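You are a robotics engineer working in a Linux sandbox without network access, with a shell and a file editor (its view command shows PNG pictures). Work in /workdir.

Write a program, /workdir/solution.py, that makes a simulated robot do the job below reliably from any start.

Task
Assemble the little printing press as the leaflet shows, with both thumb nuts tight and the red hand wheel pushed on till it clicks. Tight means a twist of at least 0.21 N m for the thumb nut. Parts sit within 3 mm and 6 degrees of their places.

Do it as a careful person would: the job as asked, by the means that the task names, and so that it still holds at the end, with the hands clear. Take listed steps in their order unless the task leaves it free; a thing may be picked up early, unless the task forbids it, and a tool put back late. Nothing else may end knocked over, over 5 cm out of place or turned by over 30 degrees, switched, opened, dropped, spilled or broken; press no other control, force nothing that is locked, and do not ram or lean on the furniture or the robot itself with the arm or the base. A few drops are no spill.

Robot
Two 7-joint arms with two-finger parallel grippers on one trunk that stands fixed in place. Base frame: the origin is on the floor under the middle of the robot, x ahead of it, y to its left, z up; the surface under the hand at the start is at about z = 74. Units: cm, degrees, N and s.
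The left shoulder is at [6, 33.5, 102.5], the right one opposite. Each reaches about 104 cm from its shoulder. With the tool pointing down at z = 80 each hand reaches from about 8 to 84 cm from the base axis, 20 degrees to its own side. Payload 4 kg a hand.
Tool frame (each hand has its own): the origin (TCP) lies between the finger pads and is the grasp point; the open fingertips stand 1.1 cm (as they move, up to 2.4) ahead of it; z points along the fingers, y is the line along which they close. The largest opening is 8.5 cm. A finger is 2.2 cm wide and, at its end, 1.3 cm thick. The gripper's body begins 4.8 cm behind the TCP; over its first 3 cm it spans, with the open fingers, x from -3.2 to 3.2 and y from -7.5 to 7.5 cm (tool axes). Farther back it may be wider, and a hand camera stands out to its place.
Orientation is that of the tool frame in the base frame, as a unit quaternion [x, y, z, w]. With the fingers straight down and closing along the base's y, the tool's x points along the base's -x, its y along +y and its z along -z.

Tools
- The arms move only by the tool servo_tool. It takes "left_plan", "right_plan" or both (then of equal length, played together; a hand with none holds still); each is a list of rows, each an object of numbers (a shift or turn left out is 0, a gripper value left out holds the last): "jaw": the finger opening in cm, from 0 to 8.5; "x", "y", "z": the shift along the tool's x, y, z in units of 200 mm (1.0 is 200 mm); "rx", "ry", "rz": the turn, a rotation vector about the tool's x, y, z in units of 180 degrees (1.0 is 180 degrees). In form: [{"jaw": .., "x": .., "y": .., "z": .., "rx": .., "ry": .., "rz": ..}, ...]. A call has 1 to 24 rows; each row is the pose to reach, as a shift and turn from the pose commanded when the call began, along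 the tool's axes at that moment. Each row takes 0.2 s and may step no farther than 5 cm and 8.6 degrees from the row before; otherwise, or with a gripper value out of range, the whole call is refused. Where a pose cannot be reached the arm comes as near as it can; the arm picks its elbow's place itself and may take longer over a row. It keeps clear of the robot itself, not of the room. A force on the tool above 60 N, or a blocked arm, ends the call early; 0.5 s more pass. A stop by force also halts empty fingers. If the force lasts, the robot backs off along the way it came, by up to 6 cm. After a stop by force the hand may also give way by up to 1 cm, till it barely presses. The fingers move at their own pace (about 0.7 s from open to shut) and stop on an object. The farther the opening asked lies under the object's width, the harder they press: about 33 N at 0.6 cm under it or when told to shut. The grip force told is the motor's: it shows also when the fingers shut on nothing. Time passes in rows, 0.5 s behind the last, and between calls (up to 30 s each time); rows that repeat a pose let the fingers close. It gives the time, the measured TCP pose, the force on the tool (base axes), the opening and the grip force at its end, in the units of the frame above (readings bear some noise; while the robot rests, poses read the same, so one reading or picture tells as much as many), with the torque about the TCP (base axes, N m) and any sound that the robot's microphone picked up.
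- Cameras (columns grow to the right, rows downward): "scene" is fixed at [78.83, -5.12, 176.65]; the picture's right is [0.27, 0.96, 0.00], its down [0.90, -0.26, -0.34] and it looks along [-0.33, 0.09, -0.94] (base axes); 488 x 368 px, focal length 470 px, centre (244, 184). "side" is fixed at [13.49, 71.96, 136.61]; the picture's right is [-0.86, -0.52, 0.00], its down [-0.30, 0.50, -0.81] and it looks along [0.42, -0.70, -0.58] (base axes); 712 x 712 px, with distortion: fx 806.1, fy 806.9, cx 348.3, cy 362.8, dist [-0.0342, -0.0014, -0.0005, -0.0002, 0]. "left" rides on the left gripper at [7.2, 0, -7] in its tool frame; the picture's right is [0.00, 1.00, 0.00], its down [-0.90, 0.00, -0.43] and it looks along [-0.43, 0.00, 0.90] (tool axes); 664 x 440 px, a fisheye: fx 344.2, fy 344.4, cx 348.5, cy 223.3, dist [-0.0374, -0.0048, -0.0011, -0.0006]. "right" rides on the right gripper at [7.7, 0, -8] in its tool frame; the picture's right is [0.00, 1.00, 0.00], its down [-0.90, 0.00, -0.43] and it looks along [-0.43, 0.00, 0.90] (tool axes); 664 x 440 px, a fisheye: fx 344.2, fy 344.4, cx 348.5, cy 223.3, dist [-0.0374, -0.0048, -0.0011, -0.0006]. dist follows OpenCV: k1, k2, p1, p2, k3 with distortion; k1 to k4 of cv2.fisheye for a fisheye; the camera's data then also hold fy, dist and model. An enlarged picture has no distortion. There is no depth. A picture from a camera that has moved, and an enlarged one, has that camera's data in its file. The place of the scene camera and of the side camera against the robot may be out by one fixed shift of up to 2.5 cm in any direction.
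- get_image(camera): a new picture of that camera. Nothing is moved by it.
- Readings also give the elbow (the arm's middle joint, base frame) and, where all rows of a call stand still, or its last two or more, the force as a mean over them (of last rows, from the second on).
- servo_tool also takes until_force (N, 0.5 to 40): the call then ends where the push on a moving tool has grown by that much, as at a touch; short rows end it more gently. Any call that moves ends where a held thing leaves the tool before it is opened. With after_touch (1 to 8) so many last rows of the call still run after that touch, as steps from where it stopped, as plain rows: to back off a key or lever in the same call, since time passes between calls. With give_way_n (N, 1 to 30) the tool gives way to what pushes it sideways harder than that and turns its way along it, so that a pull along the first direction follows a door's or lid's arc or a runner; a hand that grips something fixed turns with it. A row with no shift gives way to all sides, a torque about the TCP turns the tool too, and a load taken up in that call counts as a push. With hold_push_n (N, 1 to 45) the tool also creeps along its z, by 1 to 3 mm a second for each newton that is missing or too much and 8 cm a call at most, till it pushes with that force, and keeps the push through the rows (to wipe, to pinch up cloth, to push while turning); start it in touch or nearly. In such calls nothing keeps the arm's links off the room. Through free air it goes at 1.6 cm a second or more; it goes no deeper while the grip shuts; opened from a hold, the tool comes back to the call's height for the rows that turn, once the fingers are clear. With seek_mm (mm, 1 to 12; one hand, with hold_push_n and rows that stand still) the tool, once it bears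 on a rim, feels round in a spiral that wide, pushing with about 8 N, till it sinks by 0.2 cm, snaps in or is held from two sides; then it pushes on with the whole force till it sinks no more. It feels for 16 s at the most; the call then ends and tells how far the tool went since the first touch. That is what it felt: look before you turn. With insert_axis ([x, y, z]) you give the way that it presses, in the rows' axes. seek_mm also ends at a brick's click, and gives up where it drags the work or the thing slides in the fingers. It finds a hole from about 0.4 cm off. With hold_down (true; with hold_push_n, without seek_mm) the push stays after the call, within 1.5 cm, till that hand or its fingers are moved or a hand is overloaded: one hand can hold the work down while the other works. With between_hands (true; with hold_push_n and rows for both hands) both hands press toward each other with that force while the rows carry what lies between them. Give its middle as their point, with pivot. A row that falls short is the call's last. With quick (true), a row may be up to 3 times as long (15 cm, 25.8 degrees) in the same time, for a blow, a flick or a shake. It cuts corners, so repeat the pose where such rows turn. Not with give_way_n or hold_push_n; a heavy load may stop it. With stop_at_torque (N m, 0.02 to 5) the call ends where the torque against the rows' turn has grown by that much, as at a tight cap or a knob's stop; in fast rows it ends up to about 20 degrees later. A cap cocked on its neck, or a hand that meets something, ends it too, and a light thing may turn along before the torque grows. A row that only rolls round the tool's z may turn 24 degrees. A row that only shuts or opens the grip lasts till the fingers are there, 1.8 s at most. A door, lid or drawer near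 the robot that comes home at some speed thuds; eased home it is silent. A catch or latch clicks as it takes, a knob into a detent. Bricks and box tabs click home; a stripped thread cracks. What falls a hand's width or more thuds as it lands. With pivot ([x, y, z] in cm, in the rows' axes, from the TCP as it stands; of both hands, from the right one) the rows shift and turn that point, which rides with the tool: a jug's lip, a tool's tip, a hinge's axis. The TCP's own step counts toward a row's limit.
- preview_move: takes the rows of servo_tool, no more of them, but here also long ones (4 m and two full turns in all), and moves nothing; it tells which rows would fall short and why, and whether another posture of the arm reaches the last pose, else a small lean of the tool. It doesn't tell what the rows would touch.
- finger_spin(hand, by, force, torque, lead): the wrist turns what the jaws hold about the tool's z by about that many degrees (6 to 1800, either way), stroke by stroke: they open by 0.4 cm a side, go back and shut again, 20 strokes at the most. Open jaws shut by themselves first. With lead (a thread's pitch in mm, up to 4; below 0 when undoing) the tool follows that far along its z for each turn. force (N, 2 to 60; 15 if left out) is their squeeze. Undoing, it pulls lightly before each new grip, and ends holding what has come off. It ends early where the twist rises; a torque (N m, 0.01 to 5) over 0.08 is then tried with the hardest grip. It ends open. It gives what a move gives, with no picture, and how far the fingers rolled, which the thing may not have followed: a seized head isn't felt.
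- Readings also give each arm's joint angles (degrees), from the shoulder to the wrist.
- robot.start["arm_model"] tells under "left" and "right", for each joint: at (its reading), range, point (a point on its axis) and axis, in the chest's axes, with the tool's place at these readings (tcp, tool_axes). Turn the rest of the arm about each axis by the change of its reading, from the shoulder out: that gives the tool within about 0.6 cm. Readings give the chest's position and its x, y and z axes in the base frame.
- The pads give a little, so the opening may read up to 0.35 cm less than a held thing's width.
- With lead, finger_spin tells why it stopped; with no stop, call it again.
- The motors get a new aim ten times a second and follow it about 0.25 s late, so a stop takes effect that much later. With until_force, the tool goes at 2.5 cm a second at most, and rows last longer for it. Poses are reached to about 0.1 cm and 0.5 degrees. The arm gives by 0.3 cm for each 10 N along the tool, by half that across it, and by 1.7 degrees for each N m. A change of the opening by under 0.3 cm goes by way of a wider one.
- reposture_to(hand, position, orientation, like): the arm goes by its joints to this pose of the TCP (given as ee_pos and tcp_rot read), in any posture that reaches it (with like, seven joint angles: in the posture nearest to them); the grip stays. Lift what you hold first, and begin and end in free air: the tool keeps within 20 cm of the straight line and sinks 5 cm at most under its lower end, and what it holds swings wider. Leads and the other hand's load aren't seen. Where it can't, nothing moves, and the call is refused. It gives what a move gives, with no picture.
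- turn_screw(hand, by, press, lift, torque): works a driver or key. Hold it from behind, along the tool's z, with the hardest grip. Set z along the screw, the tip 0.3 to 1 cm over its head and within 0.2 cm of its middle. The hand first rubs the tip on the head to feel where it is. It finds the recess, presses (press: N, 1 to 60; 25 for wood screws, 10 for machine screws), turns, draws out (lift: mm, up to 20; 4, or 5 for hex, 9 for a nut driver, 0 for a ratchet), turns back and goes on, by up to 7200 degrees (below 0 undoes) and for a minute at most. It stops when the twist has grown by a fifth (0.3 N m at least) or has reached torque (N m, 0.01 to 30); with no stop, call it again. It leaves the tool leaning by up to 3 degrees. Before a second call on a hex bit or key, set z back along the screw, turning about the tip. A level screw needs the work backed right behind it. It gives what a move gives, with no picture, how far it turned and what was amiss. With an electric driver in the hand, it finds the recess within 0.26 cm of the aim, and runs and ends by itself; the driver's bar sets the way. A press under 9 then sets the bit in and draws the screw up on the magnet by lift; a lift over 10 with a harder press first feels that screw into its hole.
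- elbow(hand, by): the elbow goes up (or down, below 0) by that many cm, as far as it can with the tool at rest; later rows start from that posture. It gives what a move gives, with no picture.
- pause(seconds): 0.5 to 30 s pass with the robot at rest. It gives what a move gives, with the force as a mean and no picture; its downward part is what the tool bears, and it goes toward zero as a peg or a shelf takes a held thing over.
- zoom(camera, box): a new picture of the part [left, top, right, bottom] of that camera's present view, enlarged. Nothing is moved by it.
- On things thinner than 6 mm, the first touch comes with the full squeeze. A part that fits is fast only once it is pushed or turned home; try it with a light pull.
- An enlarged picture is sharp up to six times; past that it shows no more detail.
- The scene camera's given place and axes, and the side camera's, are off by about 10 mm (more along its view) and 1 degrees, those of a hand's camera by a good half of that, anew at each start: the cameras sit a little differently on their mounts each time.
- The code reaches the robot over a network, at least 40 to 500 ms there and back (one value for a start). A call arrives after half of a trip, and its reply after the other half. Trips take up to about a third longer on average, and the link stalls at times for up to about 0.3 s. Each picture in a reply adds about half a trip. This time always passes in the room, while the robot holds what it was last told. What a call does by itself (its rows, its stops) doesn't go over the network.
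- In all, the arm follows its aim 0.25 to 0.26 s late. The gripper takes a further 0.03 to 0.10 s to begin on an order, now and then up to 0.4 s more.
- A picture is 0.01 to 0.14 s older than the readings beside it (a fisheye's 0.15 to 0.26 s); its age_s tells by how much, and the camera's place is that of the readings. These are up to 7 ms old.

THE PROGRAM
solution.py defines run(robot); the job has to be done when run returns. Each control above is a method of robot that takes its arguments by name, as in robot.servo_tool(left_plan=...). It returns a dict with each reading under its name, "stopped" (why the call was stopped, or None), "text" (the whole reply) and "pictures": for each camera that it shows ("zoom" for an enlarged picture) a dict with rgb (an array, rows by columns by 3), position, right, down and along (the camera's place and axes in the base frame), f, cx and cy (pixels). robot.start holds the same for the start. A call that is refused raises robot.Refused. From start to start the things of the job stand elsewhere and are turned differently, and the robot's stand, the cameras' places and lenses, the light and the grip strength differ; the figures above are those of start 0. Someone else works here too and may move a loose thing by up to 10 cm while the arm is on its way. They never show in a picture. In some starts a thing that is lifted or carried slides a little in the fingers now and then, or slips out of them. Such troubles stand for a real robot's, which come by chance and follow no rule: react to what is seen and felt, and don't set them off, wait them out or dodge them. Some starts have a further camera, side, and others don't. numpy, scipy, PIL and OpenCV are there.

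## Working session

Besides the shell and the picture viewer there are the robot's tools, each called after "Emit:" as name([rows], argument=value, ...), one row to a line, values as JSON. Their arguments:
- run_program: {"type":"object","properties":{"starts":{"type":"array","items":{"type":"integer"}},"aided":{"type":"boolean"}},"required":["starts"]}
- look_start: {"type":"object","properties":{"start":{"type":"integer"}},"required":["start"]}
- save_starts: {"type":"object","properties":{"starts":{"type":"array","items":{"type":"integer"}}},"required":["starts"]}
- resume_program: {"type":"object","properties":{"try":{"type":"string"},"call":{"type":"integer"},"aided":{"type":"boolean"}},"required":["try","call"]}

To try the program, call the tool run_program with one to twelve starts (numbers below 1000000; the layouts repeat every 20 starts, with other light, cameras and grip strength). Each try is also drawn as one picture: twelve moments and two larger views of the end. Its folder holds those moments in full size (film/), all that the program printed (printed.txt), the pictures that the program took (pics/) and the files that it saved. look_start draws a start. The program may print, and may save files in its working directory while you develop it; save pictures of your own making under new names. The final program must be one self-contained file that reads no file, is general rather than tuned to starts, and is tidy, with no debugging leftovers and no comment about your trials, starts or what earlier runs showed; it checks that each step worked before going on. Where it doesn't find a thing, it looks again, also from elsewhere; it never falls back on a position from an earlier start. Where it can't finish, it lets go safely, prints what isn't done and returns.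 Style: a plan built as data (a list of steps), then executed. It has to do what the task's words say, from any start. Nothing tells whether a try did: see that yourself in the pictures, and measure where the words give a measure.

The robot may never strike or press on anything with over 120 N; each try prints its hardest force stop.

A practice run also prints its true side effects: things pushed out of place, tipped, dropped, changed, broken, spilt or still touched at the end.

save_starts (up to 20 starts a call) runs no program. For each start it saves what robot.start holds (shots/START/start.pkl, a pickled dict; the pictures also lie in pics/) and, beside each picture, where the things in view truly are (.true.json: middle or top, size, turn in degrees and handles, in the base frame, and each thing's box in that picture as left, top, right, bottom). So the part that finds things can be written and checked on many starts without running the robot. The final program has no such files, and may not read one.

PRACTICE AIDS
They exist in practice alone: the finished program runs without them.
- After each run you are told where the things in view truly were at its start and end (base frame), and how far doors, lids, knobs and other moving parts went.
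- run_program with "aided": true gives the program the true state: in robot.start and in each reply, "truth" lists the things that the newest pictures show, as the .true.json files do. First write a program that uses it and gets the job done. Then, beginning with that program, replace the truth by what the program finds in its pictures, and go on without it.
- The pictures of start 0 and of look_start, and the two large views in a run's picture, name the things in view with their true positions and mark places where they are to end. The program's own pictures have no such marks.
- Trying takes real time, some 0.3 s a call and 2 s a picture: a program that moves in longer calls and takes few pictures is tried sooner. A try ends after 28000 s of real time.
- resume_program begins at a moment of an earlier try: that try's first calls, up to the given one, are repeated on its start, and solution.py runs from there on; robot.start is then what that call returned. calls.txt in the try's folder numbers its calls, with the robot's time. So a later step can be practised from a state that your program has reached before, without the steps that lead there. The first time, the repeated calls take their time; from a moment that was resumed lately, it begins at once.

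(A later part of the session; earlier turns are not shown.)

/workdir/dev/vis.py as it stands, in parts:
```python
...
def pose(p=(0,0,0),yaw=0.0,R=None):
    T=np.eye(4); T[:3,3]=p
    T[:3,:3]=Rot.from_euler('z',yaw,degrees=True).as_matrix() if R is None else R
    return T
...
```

Emit:
run_program(starts=[160,161,162,163,164,165,167,168,170,171,173,175], aided=true)

```text
start 160: the program ran to its end; ended at 719 s after 392 calls; force stops 0; side effects: none; picture: runs/013_start160/film.png
truly, at the start (base frame, cm): steel roller middle [48.2, 17.0, 76.6], turned -90.0 degrees; rubber roller middle [47.0, -17.0, 76.8], turned -90.0 degrees; press bed middle [57.0, 37.6, 75.1], turned 83.0 degrees; fern printing block middle [40.9, 5.7, 75.3], turned 87.0 degrees; brass bearing middle [62.7, -2.6, 75.4], turned -170.0 degrees; brass bearing middle [66.6, -5.7, 75.4], turned 23.0 degrees; top plate middle [63.7, -26.9, 75.1], turned 0.0 degrees; thumb nut middle [71.4, 29.0, 74.9], turned -129.0 degrees; thumb nut middle [45.0, -39.8, 74.9], turned -16.0 degrees; red hand wheel middle [44.6, -25.0, 77.9], turned -90.0 degrees; hand press frame middle [50.2, 0.0, 80.8], turned -90.0 degrees; beige project board middle [54.2, 0.0, 75.4], turned -90.0 degrees; printing press leaflet middle [81.2, 0.0, 87.3], turned -90.0 degrees
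truly, at the end (base frame, cm): steel roller middle [50.2, 0.0, 77.3], turned -90.0 degrees; rubber roller middle [49.0, 0.0, 82.2], turned -90.0 degrees; press bed middle [50.2, 0.0, 79.3], turned -90.0 degrees; fern printing block middle [50.3, -5.6, 80.1], turned -90.0 degrees; brass bearing middle [56.1, -0.6, 76.2], turned -90.0 degrees; brass bearing middle [66.6, -5.7, 75.4], turned 23.0 degrees; top plate middle [63.7, -26.9, 75.1], turned 0.0 degrees; thumb nut middle [71.4, 29.0, 74.9], turned -129.0 degrees; thumb nut middle [45.0, -39.8, 74.9], turned -16.0 degrees; red hand wheel middle [44.6, -25.0, 77.9], turned -90.0 degrees
lay the steel roller in the lower slots: injected drop
slide the far bearing in: injected drop
slide the far bearing in: there is no way to grasp the bearing
slide the far bearing in: there is no way to grasp the bearing
slide the far bearing in: there is no way to grasp the bearing
slide the far bearing in: there is no way to grasp the bearing
slide the far bearing in: there is no way to grasp the bearing
slide the far bearing in: there is no way to grasp the bearing
slide the far bearing in: there is no way to grasp the bearing
slide the far bearing in: there is no way to grasp the bearing
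slide the far bearing in: there is no way to grasp the bearing
slide the far bearing in: there is no way to grasp the bearing
slide the far bearing in: there is no way to grasp the bearing
slide the far bearing in: there is no way to grasp the bearing
slide the far bearing in: there is no way to grasp the bearing
slide the far bearing in: there is no way to grasp the bearing
slide the far bearing in: there is no way to grasp the bearing
Giving up: it did not work in several tries
Not done: slide the far bearing in; slide the near bearing in; set the top plate on the studs; screw the far thumb nut tight; screw the near thumb nut tight; push the hand wheel on
calls 391 real 1258 cpu 277

start 161: the program did not end by itself; ended at 292 s after 153 calls; force stops 0; side effects: none; picture: runs/013_start161/film.png
truly, at the start (base frame, cm): steel roller middle [38.2, 7.0, 76.6], turned -90.0 degrees; rubber roller middle [37.0, -27.0, 76.8], turned -90.0 degrees; press bed middle [40.7, 30.2, 75.1], turned 98.0 degrees; fern printing block middle [53.1, 8.5, 75.3], turned -7.0 degrees; brass bearing middle [40.7, 12.7, 75.4], turned -61.0 degrees; brass bearing middle [51.4, -12.2, 75.4], turned -42.0 degrees; top plate middle [46.0, -34.6, 75.1], turned 84.0 degrees; thumb nut middle [56.0, 0.6, 75.4], turned -32.0 degrees; thumb nut middle [51.0, -20.5, 75.4], turned -10.0 degrees; red hand wheel middle [34.6, -34.9, 77.9], turned -90.0 degrees; hand press frame middle [40.2, -10.0, 80.8], turned -90.0 degrees; beige project board middle [44.2, -10.0, 75.4], turned -90.0 degrees; printing press leaflet middle [71.6, -7.9, 87.3], turned -91.0 degrees
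truly, at the end (base frame, cm): steel roller middle [40.3, -10.0, 77.3], turned -90.0 degrees; rubber roller middle [37.0, -27.0, 76.8], turned -90.0 degrees; press bed middle [40.2, -10.0, 79.3], turned -90.0 degrees; fern printing block middle [53.1, 8.5, 75.3], turned -7.0 degrees; brass bearing middle [40.7, 12.7, 75.4], turned -61.0 degrees; brass bearing middle [51.4, -12.2, 75.4], turned -42.0 degrees; top plate middle [46.0, -34.6, 75.1], turned 84.0 degrees; thumb nut middle [56.0, 0.6, 75.4], turned -32.0 degrees; thumb nut middle [51.0, -20.5, 75.4], turned -10.0 degrees; red hand wheel middle [34.6, -35.0, 77.9], turned -90.0 degrees; hand press frame middle [40.2, -10.0, 80.8], turned -90.0 degrees; beige project board middle [44.2, -10.0, 75.4], turned -90.0 degrees; printing press leaflet middle [71.6, -7.9, 87.3], turned -91.0 degrees

start 162: the program ran to its end; ended at 2138 s after 858 calls; force stops 0; side effects: none; picture: runs/013_start162/film.png
truly, at the start (base frame, cm): steel roller middle [38.2, 17.0, 76.6], turned -90.0 degrees; rubber roller middle [37.0, -17.0, 76.8], turned -90.0 degrees; press bed middle [58.0, 33.1, 75.1], turned -52.0 degrees; fern printing block middle [50.4, 6.7, 75.3], turned -57.0 degrees; brass bearing middle [58.8, 0.6, 75.4], turned -62.0 degrees; brass bearing middle [30.2, -26.0, 75.4], turned 31.0 degrees; top plate middle [53.8, -28.9, 75.1], turned 102.0 degrees; thumb nut middle [36.5, 34.4, 75.4], turned 16.0 degrees; thumb nut middle [43.6, -36.3, 75.4], turned -158.0 degrees; red hand wheel middle [34.6, -25.0, 77.9], turned -90.0 degrees; hand press frame middle [40.2, 0.0, 80.8], turned -90.0 degrees; beige project board middle [44.2, 0.0, 75.4], turned -90.0 degrees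; printing press leaflet middle [71.5, -1.2, 87.3], turned -90.0 degrees
truly, at the end (base frame, cm): steel roller middle [40.2, 0.0, 77.3], turned -90.0 degrees; rubber roller middle [39.0, 0.0, 82.2], turned -90.0 degrees; press bed middle [40.3, 0.0, 79.3], turned -90.0 degrees; fern printing block middle [40.2, -5.5, 80.1], turned -90.0 degrees; brass bearing middle [44.4, 0.0, 83.6], turned -90.0 degrees; brass bearing middle [36.1, 0.0, 83.6], turned 90.0 degrees; top plate middle [40.2, 0.0, 84.9], turned 90.0 degrees; thumb nut middle [36.0, -2.0, 86.3], turned -15.0 degrees; thumb nut middle [44.4, 2.0, 86.3], turned -11.0 degrees; red hand wheel middle [32.7, 0.2, 76.5], turned -119.0 degrees
set the fern block in the bed: injected drop
screw the far thumb nut tight: injected drop
push the hand wheel on: injected drop
push the hand wheel on: the fingers did not close on the hand wheel
push the hand wheel on: the fingers did not close on the hand wheel
push the hand wheel on: the fingers did not close on the hand wheel
push the hand wheel on: the fingers did not close on the hand wheel
push the hand wheel on: the fingers did not close on the hand wheel
push the hand wheel on: row 1 steps farther than a row can; nothing moved
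push the hand wheel on: the fingers did not close on the hand wheel
push the hand wheel on: row 1 steps farther than a row can; nothing moved
push the hand wheel on: row 1 steps farther than a row can; nothing moved
push the hand wheel on: row 1 steps farther than a row can; nothing moved
push the hand wheel on: the left arm was stopped: stopped in row 13 (left hand): the arm was blocked (arm near the robot's body); the commanded pose is now the measured one
push the hand wheel on: row 1 steps farther than a row can; nothing moved
push the hand wheel on: row 1 steps farther than a row can; nothing moved
push the hand wheel on: row 1 steps farther than a row can; nothing moved
push the hand wheel on: row 1 steps farther than a row can; nothing moved
Giving up: it did not work in several tries
Not done: push the hand wheel on
calls 857 real 2812 cpu 771

start 163: the program ran to its end; ended at 770 s after 433 calls; force stops 0; side effects: none; picture: runs/013_start163/film.png
truly, at the start (base frame, cm): steel roller middle [43.2, 22.0, 76.6], turned -90.0 degrees; rubber roller middle [42.0, -12.0, 76.8], turned -90.0 degrees; press bed middle [60.2, 29.0, 75.1], turned -90.0 degrees; fern printing block middle [53.0, 31.9, 75.3], turned 150.0 degrees; brass bearing middle [57.4, 8.2, 75.4], turned -163.0 degrees; brass bearing middle [56.1, 3.2, 75.4], turned -117.0 degrees; top plate middle [49.2, -26.2, 75.1], turned 145.0 degrees; thumb nut middle [56.2, 42.3, 75.4], turned -171.0 degrees; thumb nut middle [52.9, -15.0, 75.4], turned -8.0 degrees; red hand wheel middle [39.6, -19.9, 77.9], turned -90.0 degrees; hand press frame middle [45.2, 5.0, 80.8], turned -90.0 degrees; beige project board middle [49.2, 5.0, 75.4], turned -90.0 degrees
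truly, at the end (base frame, cm): steel roller middle [45.2, 5.0, 77.3], turned 90.0 degrees; rubber roller middle [40.9, -12.0, 77.5], turned -106.0 degrees; press bed middle [45.2, 5.1, 79.3], turned -90.0 degrees; fern printing block middle [45.2, -0.5, 80.1], turned -90.0 degrees; brass bearing middle [57.4, 8.2, 75.4], turned -163.0 degrees; brass bearing middle [56.1, 3.2, 75.4], turned -117.0 degrees; top plate middle [49.2, -26.2, 75.1], turned 145.0 degrees; thumb nut middle [56.2, 42.3, 75.4], turned -171.0 degrees; thumb nut middle [52.9, -15.0, 75.4], turned -8.0 degrees; red hand wheel middle [39.6, -19.9, 77.9], turned -90.0 degrees
lay the bed on the steel roller: injected drop
set the fern block in the bed: injected drop
lay the rubber roller in the upper slots: injected drop
Giving up: the rubber roller is not to be seen
Not done: lay the rubber roller in the upper slots; slide the far bearing in; slide the near bearing in; set the top plate on the studs; screw the far thumb nut tight; screw the near thumb nut tight; push the hand wheel on
calls 432 real 1119 cpu 184

start 164: the program did not end by itself; ended at 774 s after 339 calls; force stops 0; side effects: none; picture: runs/013_start164/film.png
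truly, at the start (base frame, cm): steel roller middle [38.2, 17.0, 76.6], turned -90.0 degrees; rubber roller middle [37.0, -17.0, 76.8], turned -90.0 degrees; press bed middle [48.5, 35.0, 75.1], turned -104.0 degrees; fern printing block middle [56.0, 13.0, 75.3], turned -179.0 degrees; brass bearing middle [30.5, 4.9, 75.4], turned -147.0 degrees; brass bearing middle [38.1, -34.6, 75.4], turned -171.0 degrees; top plate middle [48.5, -37.8, 75.1], turned -171.0 degrees; thumb nut middle [64.2, 28.9, 74.8], turned -108.0 degrees; thumb nut middle [48.1, -17.7, 75.4], turned 101.0 degrees; red hand wheel middle [34.6, -25.0, 77.9], turned -90.0 degrees; hand press frame middle [40.2, 0.0, 80.8], turned -90.0 degrees; beige project board middle [44.2, 0.0, 75.4], turned -90.0 degrees; printing press leaflet middle [71.7, -0.1, 87.3], turned -89.0 degrees
truly, at the end (base frame, cm): steel roller middle [40.1, 0.1, 77.3], turned -90.0 degrees; rubber roller middle [38.9, 0.0, 82.2], turned -90.0 degrees; press bed middle [40.1, 0.1, 79.3], turned -90.0 degrees; fern printing block middle [40.1, -5.5, 80.1], turned -91.0 degrees; brass bearing middle [31.3, -10.5, 75.4], turned 149.0 degrees; brass bearing middle [38.1, -34.6, 75.4], turned -172.0 degrees; top plate middle [48.5, -37.8, 75.1], turned -171.0 degrees; thumb nut middle [64.2, 28.9, 74.8], turned -108.0 degrees; thumb nut middle [48.1, -17.7, 75.4], turned 101.0 degrees; red hand wheel middle [34.6, -25.0, 77.9], turned -90.0 degrees; hand press frame middle [40.2, 0.0, 80.8], turned -90.0 degrees; beige project board middle [44.2, 0.0, 75.4], turned -90.0 degrees; red t-shirt middle [41.2, -75.0, 74.2]
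lay the steel roller in the lower slots: injected drop
lay the steel roller in the lower slots: the steel roller cannot be made out in the fingers
set the fern block in the bed: injected drop

start 165: the program ran to its end; ended at 1843 s after 730 calls; force stops 0; side effects: none; picture: runs/013_start165/film.png
truly, at the start (base frame, cm): steel roller middle [48.2, 17.0, 76.6], turned -90.0 degrees; rubber roller middle [47.0, -17.0, 76.8], turned -90.0 degrees; press bed middle [67.0, 34.9, 75.1], turned 73.0 degrees; fern printing block middle [40.2, 7.0, 75.3], turned -110.0 degrees; brass bearing middle [41.6, 32.1, 75.4], turned -125.0 degrees; brass bearing middle [48.8, -24.0, 75.4], turned -34.0 degrees; top plate middle [62.1, -6.5, 75.1], turned 9.0 degrees; thumb nut middle [68.0, 18.5, 75.4], turned 121.0 degrees; thumb nut middle [62.6, -31.2, 75.4], turned 124.0 degrees; red hand wheel middle [44.6, -25.0, 77.9], turned -90.0 degrees; hand press frame middle [50.2, 0.0, 80.8], turned -90.0 degrees; beige project board middle [54.2, 0.0, 75.4], turned -90.0 degrees; printing press leaflet middle [81.2, 0.0, 87.3], turned -90.0 degrees
truly, at the end (base frame, cm): steel roller middle [50.2, 0.0, 77.3], turned -90.0 degrees; rubber roller middle [49.1, 0.0, 82.2], turned -90.0 degrees; press bed middle [50.2, -0.1, 79.3], turned -90.0 degrees; fern printing block middle [50.2, -5.7, 80.1], turned -90.0 degrees; brass bearing middle [54.5, 0.0, 83.6], turned -90.0 degrees; brass bearing middle [46.1, 0.1, 83.6], turned -90.0 degrees; top plate middle [50.2, 0.0, 84.9], turned 90.0 degrees; thumb nut middle [46.0, -2.0, 86.3], turned -103.0 degrees; thumb nut middle [54.4, 2.0, 86.3], turned 110.0 degrees; red hand wheel middle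 [43.1, 0.0, 82.2], turned 90.0 degrees
set the fern block in the bed: injected drop
slide the far bearing in: injected drop
set the top plate on the studs: injected drop
screw the near thumb nut tight: injected drop
push the hand wheel on: injected drop
The press is assembled.
calls 729 real 2500 cpu 618

start 167: the program did not end by itself; ended at 282 s after 155 calls; force stops 0; side effects: none; picture: runs/013_start167/film.png
truly, at the start (base frame, cm): steel roller middle [33.2, 12.0, 76.6], turned -90.0 degrees; rubber roller middle [32.0, -22.0, 76.8], turned -90.0 degrees; press bed middle [49.1, 29.2, 75.1], turned 85.0 degrees; fern printing block middle [25.9, 20.4, 75.3], turned -54.0 degrees; brass bearing middle [28.0, 33.1, 75.4], turned 52.0 degrees; brass bearing middle [28.8, -35.7, 75.4], turned -13.0 degrees; top plate middle [48.0, -18.4, 75.1], turned -100.0 degrees; thumb nut middle [52.8, -2.4, 75.4], turned 137.0 degrees; thumb nut middle [41.9, -35.6, 75.4], turned -63.0 degrees; red hand wheel middle [29.6, -30.0, 77.9], turned -90.0 degrees; printing press leaflet middle [66.2, -5.0, 87.3], turned -90.0 degrees; hand press frame middle [35.2, -5.0, 80.8], turned -90.0 degrees; beige project board middle [39.2, -5.0, 75.4], turned -90.0 degrees
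truly, at the end (base frame, cm): steel roller middle [35.2, -5.0, 77.3], turned -90.0 degrees; rubber roller middle [32.0, -22.0, 76.8], turned -90.0 degrees; press bed middle [35.2, -5.1, 79.3], turned -90.0 degrees; fern printing block middle [25.9, 20.4, 75.3], turned -54.0 degrees; brass bearing middle [28.0, 33.1, 75.4], turned 52.0 degrees; brass bearing middle [28.8, -35.7, 75.4], turned -13.0 degrees; top plate middle [48.0, -18.4, 75.1], turned -100.0 degrees; thumb nut middle [52.8, -2.4, 75.4], turned 137.0 degrees; thumb nut middle [41.9, -35.6, 75.4], turned -63.0 degrees; red hand wheel middle [29.6, -30.0, 77.9], turned -90.0 degrees; hand press frame middle [35.2, -5.0, 80.8], turned -90.0 degrees; beige project board middle [39.2, -5.0, 75.4], turned -90.0 degrees

start 168: the program ran to its end; ended at 1292 s after 557 calls; force stops 0; side effects: none; picture: runs/013_start168/film.png
truly, at the start (base frame, cm): steel roller middle [38.2, 22.0, 76.6], turned -90.0 degrees; rubber roller middle [37.0, -12.0, 76.8], turned -90.0 degrees; press bed middle [53.6, 34.4, 75.1], turned -61.0 degrees; fern printing block middle [30.7, 12.7, 75.3], turned 8.0 degrees; brass bearing middle [41.6, 41.9, 75.4], turned -153.0 degrees; brass bearing middle [27.4, -25.0, 75.0], turned -97.0 degrees; top plate middle [53.6, 4.3, 75.1], turned -133.0 degrees; thumb nut middle [27.3, 33.5, 75.1], turned 5.0 degrees; thumb nut middle [29.4, 3.5, 75.4], turned 46.0 degrees; red hand wheel middle [34.6, -20.0, 77.9], turned -90.0 degrees; hand press frame middle [40.2, 5.0, 80.8], turned -90.0 degrees; beige project board middle [44.2, 5.0, 75.4], turned -90.0 degrees; printing press leaflet middle [71.7, 5.3, 87.3], turned -91.0 degrees; door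 lever middle [87.2, 76.1, 102.1], turned to -0.0 degrees (shut 0.0, open 40.0)
truly, at the end (base frame, cm): steel roller middle [40.2, 5.0, 77.3], turned -90.0 degrees; rubber roller middle [38.9, 5.0, 82.2], turned -90.0 degrees; press bed middle [40.2, 5.1, 79.3], turned -90.0 degrees; fern printing block middle [40.3, -0.5, 80.1], turned -90.0 degrees; brass bearing middle [36.0, 5.1, 83.6], turned -90.0 degrees; brass bearing middle [44.4, 5.1, 83.6], turned -90.0 degrees; top plate middle [53.6, 4.3, 75.1], turned -133.0 degrees; thumb nut middle [27.3, 33.5, 75.1], turned 5.0 degrees; thumb nut middle [29.4, 3.5, 75.4], turned 46.0 degrees; red hand wheel middle [34.6, -20.0, 77.9], turned -90.0 degrees; red t-shirt middle [41.2, -70.0, 74.2]
truly, parts that move: door lever turns from 0 (shut) to 40 (open) degrees: -0 at the start, -0 to -0 on the way, -0 at the end
lay the bed on the steel roller: injected drop
lay the bed on the steel roller: the fingers did not close on the press bed
set the fern block in the bed: injected drop
slide the far bearing in: injected drop
slide the far bearing in: the left arm was stopped: stopped in row 6 (left hand): the force on the tool changed by as much as was asked; the commanded pose now lies on the row's line, as far along as the tool got
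slide the far bearing in: the fingers did not close on the bearing
Giving up: the top plate is not to be seen
Not done: set the top plate on the studs; screw the far thumb nut tight; screw the near thumb nut tight; push the hand wheel on
calls 556 real 1839 cpu 509

start 170: the program ran to its end; ended at 2193 s after 760 calls; force stops 0; side effects: none; picture: runs/013_start170/film.png
truly, at the start (base frame, cm): steel roller middle [43.2, 22.0, 76.6], turned -90.0 degrees; rubber roller middle [42.0, -12.0, 76.8], turned -90.0 degrees; press bed middle [58.1, 26.4, 75.1], turned -57.0 degrees; fern printing block middle [46.0, 41.1, 75.3], turned -11.0 degrees; brass bearing middle [34.6, 16.1, 75.4], turned -44.0 degrees; brass bearing middle [58.5, -6.7, 75.4], turned -179.0 degrees; top plate middle [52.4, -21.3, 75.1], turned 102.0 degrees; thumb nut middle [52.4, 42.2, 75.4], turned 22.0 degrees; thumb nut middle [36.7, -30.1, 75.4], turned -39.0 degrees; red hand wheel middle [39.6, -20.0, 77.9], turned -90.0 degrees; hand press frame middle [45.2, 5.0, 80.8], turned -90.0 degrees; beige project board middle [49.2, 5.0, 75.4], turned -90.0 degrees; printing press leaflet middle [76.2, 5.0, 87.3], turned -90.0 degrees
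truly, at the end (base frame, cm): steel roller middle [45.2, 5.1, 77.3], turned -90.0 degrees; rubber roller middle [44.1, 5.0, 82.2], turned -90.0 degrees; press bed middle [45.2, 4.9, 79.3], turned -89.0 degrees; fern printing block middle [45.3, -0.8, 80.1], turned -89.0 degrees; brass bearing middle [34.6, 16.1, 75.4], turned -44.0 degrees; brass bearing middle [57.2, 13.2, 75.6], turned -51.0 degrees; top plate middle [52.4, -21.3, 75.1], turned 102.0 degrees; thumb nut middle [52.4, 42.2, 75.4], turned 22.0 degrees; thumb nut middle [36.7, -30.1, 75.4], turned -39.0 degrees; red hand wheel middle [39.6, -20.0, 77.9], turned -90.0 degrees
lay the steel roller in the lower slots: injected drop
lay the bed on the steel roller: the left arm was stopped: stopped in row 5 (left hand): the held thing left the tool; the commanded pose is now the measured one
set the fern block in the bed: injected drop
lay the rubber roller in the upper slots: injected drop
slide the far bearing in: injected drop
Giving up: it did not work in several tries
Not done: slide the far bearing in; slide the near bearing in; set the top plate on the studs; screw the far thumb nut tight; screw the near thumb nut tight; push the hand wheel on
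calls 759 real 3488 cpu 1505

start 171: the program did not end by itself; ended at 266 s after 155 calls; force stops 0; side effects: none; picture: runs/013_start171/film.png
truly, at the start (base frame, cm): steel roller middle [43.2, 22.0, 76.6], turned -90.0 degrees; rubber roller middle [42.0, -12.0, 76.8], turned -90.0 degrees; press bed middle [60.2, 29.0, 75.1], turned -90.0 degrees; fern printing block middle [49.1, 31.1, 75.3], turned 142.0 degrees; brass bearing middle [51.3, 39.3, 75.4], turned -3.0 degrees; brass bearing middle [52.7, -7.3, 75.4], turned -46.0 degrees; top plate middle [50.4, -21.6, 75.1], turned 147.0 degrees; thumb nut middle [56.8, 15.1, 75.4], turned -89.0 degrees; thumb nut middle [47.7, -34.9, 74.9], turned 99.0 degrees; red hand wheel middle [39.6, -20.0, 77.9], turned -90.0 degrees; hand press frame middle [45.2, 5.0, 80.8], turned -90.0 degrees; beige project board middle [49.2, 5.0, 75.4], turned -90.0 degrees; printing press leaflet middle [76.2, 5.0, 87.3], turned -90.0 degrees
truly, at the end (base frame, cm): steel roller middle [45.1, 4.9, 77.3], turned -90.0 degrees; rubber roller middle [42.0, -12.0, 76.8], turned -90.0 degrees; press bed middle [45.2, 4.9, 79.3], turned -90.0 degrees; fern printing block middle [49.1, 31.1, 75.3], turned 142.0 degrees; brass bearing middle [51.3, 39.3, 75.4], turned -3.0 degrees; brass bearing middle [52.7, -7.3, 75.4], turned -46.0 degrees; top plate middle [50.4, -21.6, 75.1], turned 147.0 degrees; thumb nut middle [56.8, 15.1, 75.4], turned -89.0 degrees; thumb nut middle [47.7, -34.9, 74.9], turned 99.0 degrees; red hand wheel middle [39.6, -20.0, 77.9], turned -90.0 degrees; hand press frame middle [45.2, 5.0, 80.8], turned -90.0 degrees; beige project board middle [49.2, 5.0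, 75.4], turned -90.0 degrees; printing press leaflet middle [76.2, 5.0, 87.3], turned -90.0 degrees
lay the bed on the steel roller: injected drop

start 173: the program did not end by itself; ended at 662 s after 349 calls; force stops 0; side effects: none; picture: runs/013_start173/film.png
truly, at the start (base frame, cm): steel roller middle [38.2, 12.0, 76.6], turned -90.0 degrees; rubber roller middle [37.0, -22.0, 76.8], turned -90.0 degrees; press bed middle [46.2, 26.6, 75.1], turned -56.0 degrees; fern printing block middle [56.8, -0.7, 75.3], turned -6.0 degrees; brass bearing middle [56.6, 5.3, 75.4], turned 150.0 degrees; brass bearing middle [51.5, -34.1, 75.4], turned -20.0 degrees; top plate middle [55.3, -11.3, 75.1], turned -165.0 degrees; thumb nut middle [50.0, 5.7, 75.4], turned -10.0 degrees; thumb nut middle [54.5, -28.4, 75.4], turned -77.0 degrees; red hand wheel middle [34.6, -29.9, 77.9], turned -90.0 degrees; hand press frame middle [40.2, -5.0, 80.8], turned -90.0 degrees; beige project board middle [44.2, -5.0, 75.4], turned -90.0 degrees; printing press leaflet middle [71.6, -3.2, 87.3], turned -90.0 degrees
truly, at the end (base frame, cm): steel roller middle [40.3, -5.0, 77.3], turned -90.0 degrees; rubber roller middle [39.0, -5.0, 82.2], turned -90.0 degrees; press bed middle [40.2, -5.0, 79.3], turned -90.0 degrees; fern printing block middle [40.1, -10.6, 80.1], turned -90.0 degrees; brass bearing middle [44.5, -5.0, 83.6], turned 90.0 degrees; brass bearing middle [51.1, -34.4, 75.4], turned -9.0 degrees; top plate middle [55.3, -11.3, 75.1], turned -165.0 degrees; thumb nut middle [50.0, 5.7, 75.4], turned -10.0 degrees; thumb nut middle [54.5, -28.4, 75.4], turned -77.0 degrees; red hand wheel middle [34.6, -29.9, 77.9],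 turned -90.0 degrees; beige project board middle [44.2, -5.0, 75.4], turned -90.0 degrees; hand press frame middle [40.2, -5.0, 80.8], turned -90.0 degrees; printing press leaflet middle [71.6, -3.2, 87.3], turned -90.0 degrees
set the fern block in the bed: injected drop
slide the near bearing in: injected drop

start 175: the program did not end by itself; ended at 305 s after 174 calls; force stops 0; side effects: none; picture: runs/013_start175/film.png
truly, at the start (base frame, cm): steel roller middle [43.2, 17.0, 76.6], turned -90.0 degrees; rubber roller middle [42.0, -17.0, 76.8], turned -90.0 degrees; press bed middle [59.7, 27.7, 75.1], turned -17.0 degrees; fern printing block middle [53.2, 36.6, 75.3], turned 79.0 degrees; brass bearing middle [57.5, 9.4, 75.4], turned -28.0 degrees; brass bearing middle [47.7, -21.8, 75.4], turned -170.0 degrees; top plate middle [62.7, -28.3, 75.1], turned 14.0 degrees; thumb nut middle [41.1, 36.9, 75.4], turned 0.0 degrees; thumb nut middle [34.7, -6.4, 75.4], turned -71.0 degrees; red hand wheel middle [39.6, -24.9, 77.9], turned -90.0 degrees; hand press frame middle [45.2, 0.0, 80.8], turned -90.0 degrees; beige project board middle [49.2, 0.0, 75.4], turned -90.0 degrees; printing press leaflet middle [76.2, 0.0, 87.3], turned -90.0 degrees
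truly, at the end (base frame, cm): steel roller middle [45.2, 0.0, 77.3], turned -90.0 degrees; rubber roller middle [42.0, -17.0, 76.8], turned -90.0 degrees; press bed middle [45.3, -1.0, 79.3], turned -90.0 degrees; fern printing block middle [53.2, 36.6, 75.3], turned 79.0 degrees; brass bearing middle [57.5, 9.4, 75.4], turned -28.0 degrees; brass bearing middle [47.7, -21.8, 75.4], turned -170.0 degrees; top plate middle [62.7, -28.3, 75.1], turned 14.0 degrees; thumb nut middle [41.1, 36.9, 75.4], turned 0.0 degrees; thumb nut middle [34.7, -6.4, 75.4], turned -71.0 degrees; red hand wheel middle [39.6, -24.9, 77.9], turned -90.0 degrees; hand press frame middle [45.2, 0.0, 80.8], turned -90.0 degrees; beige project board middle [49.2, 0.0, 75.4], turned -90.0 degrees; printing press leaflet middle [76.2, 0.0, 87.3], turned -90.0 degrees
lay the bed on the steel roller: injected drop
```

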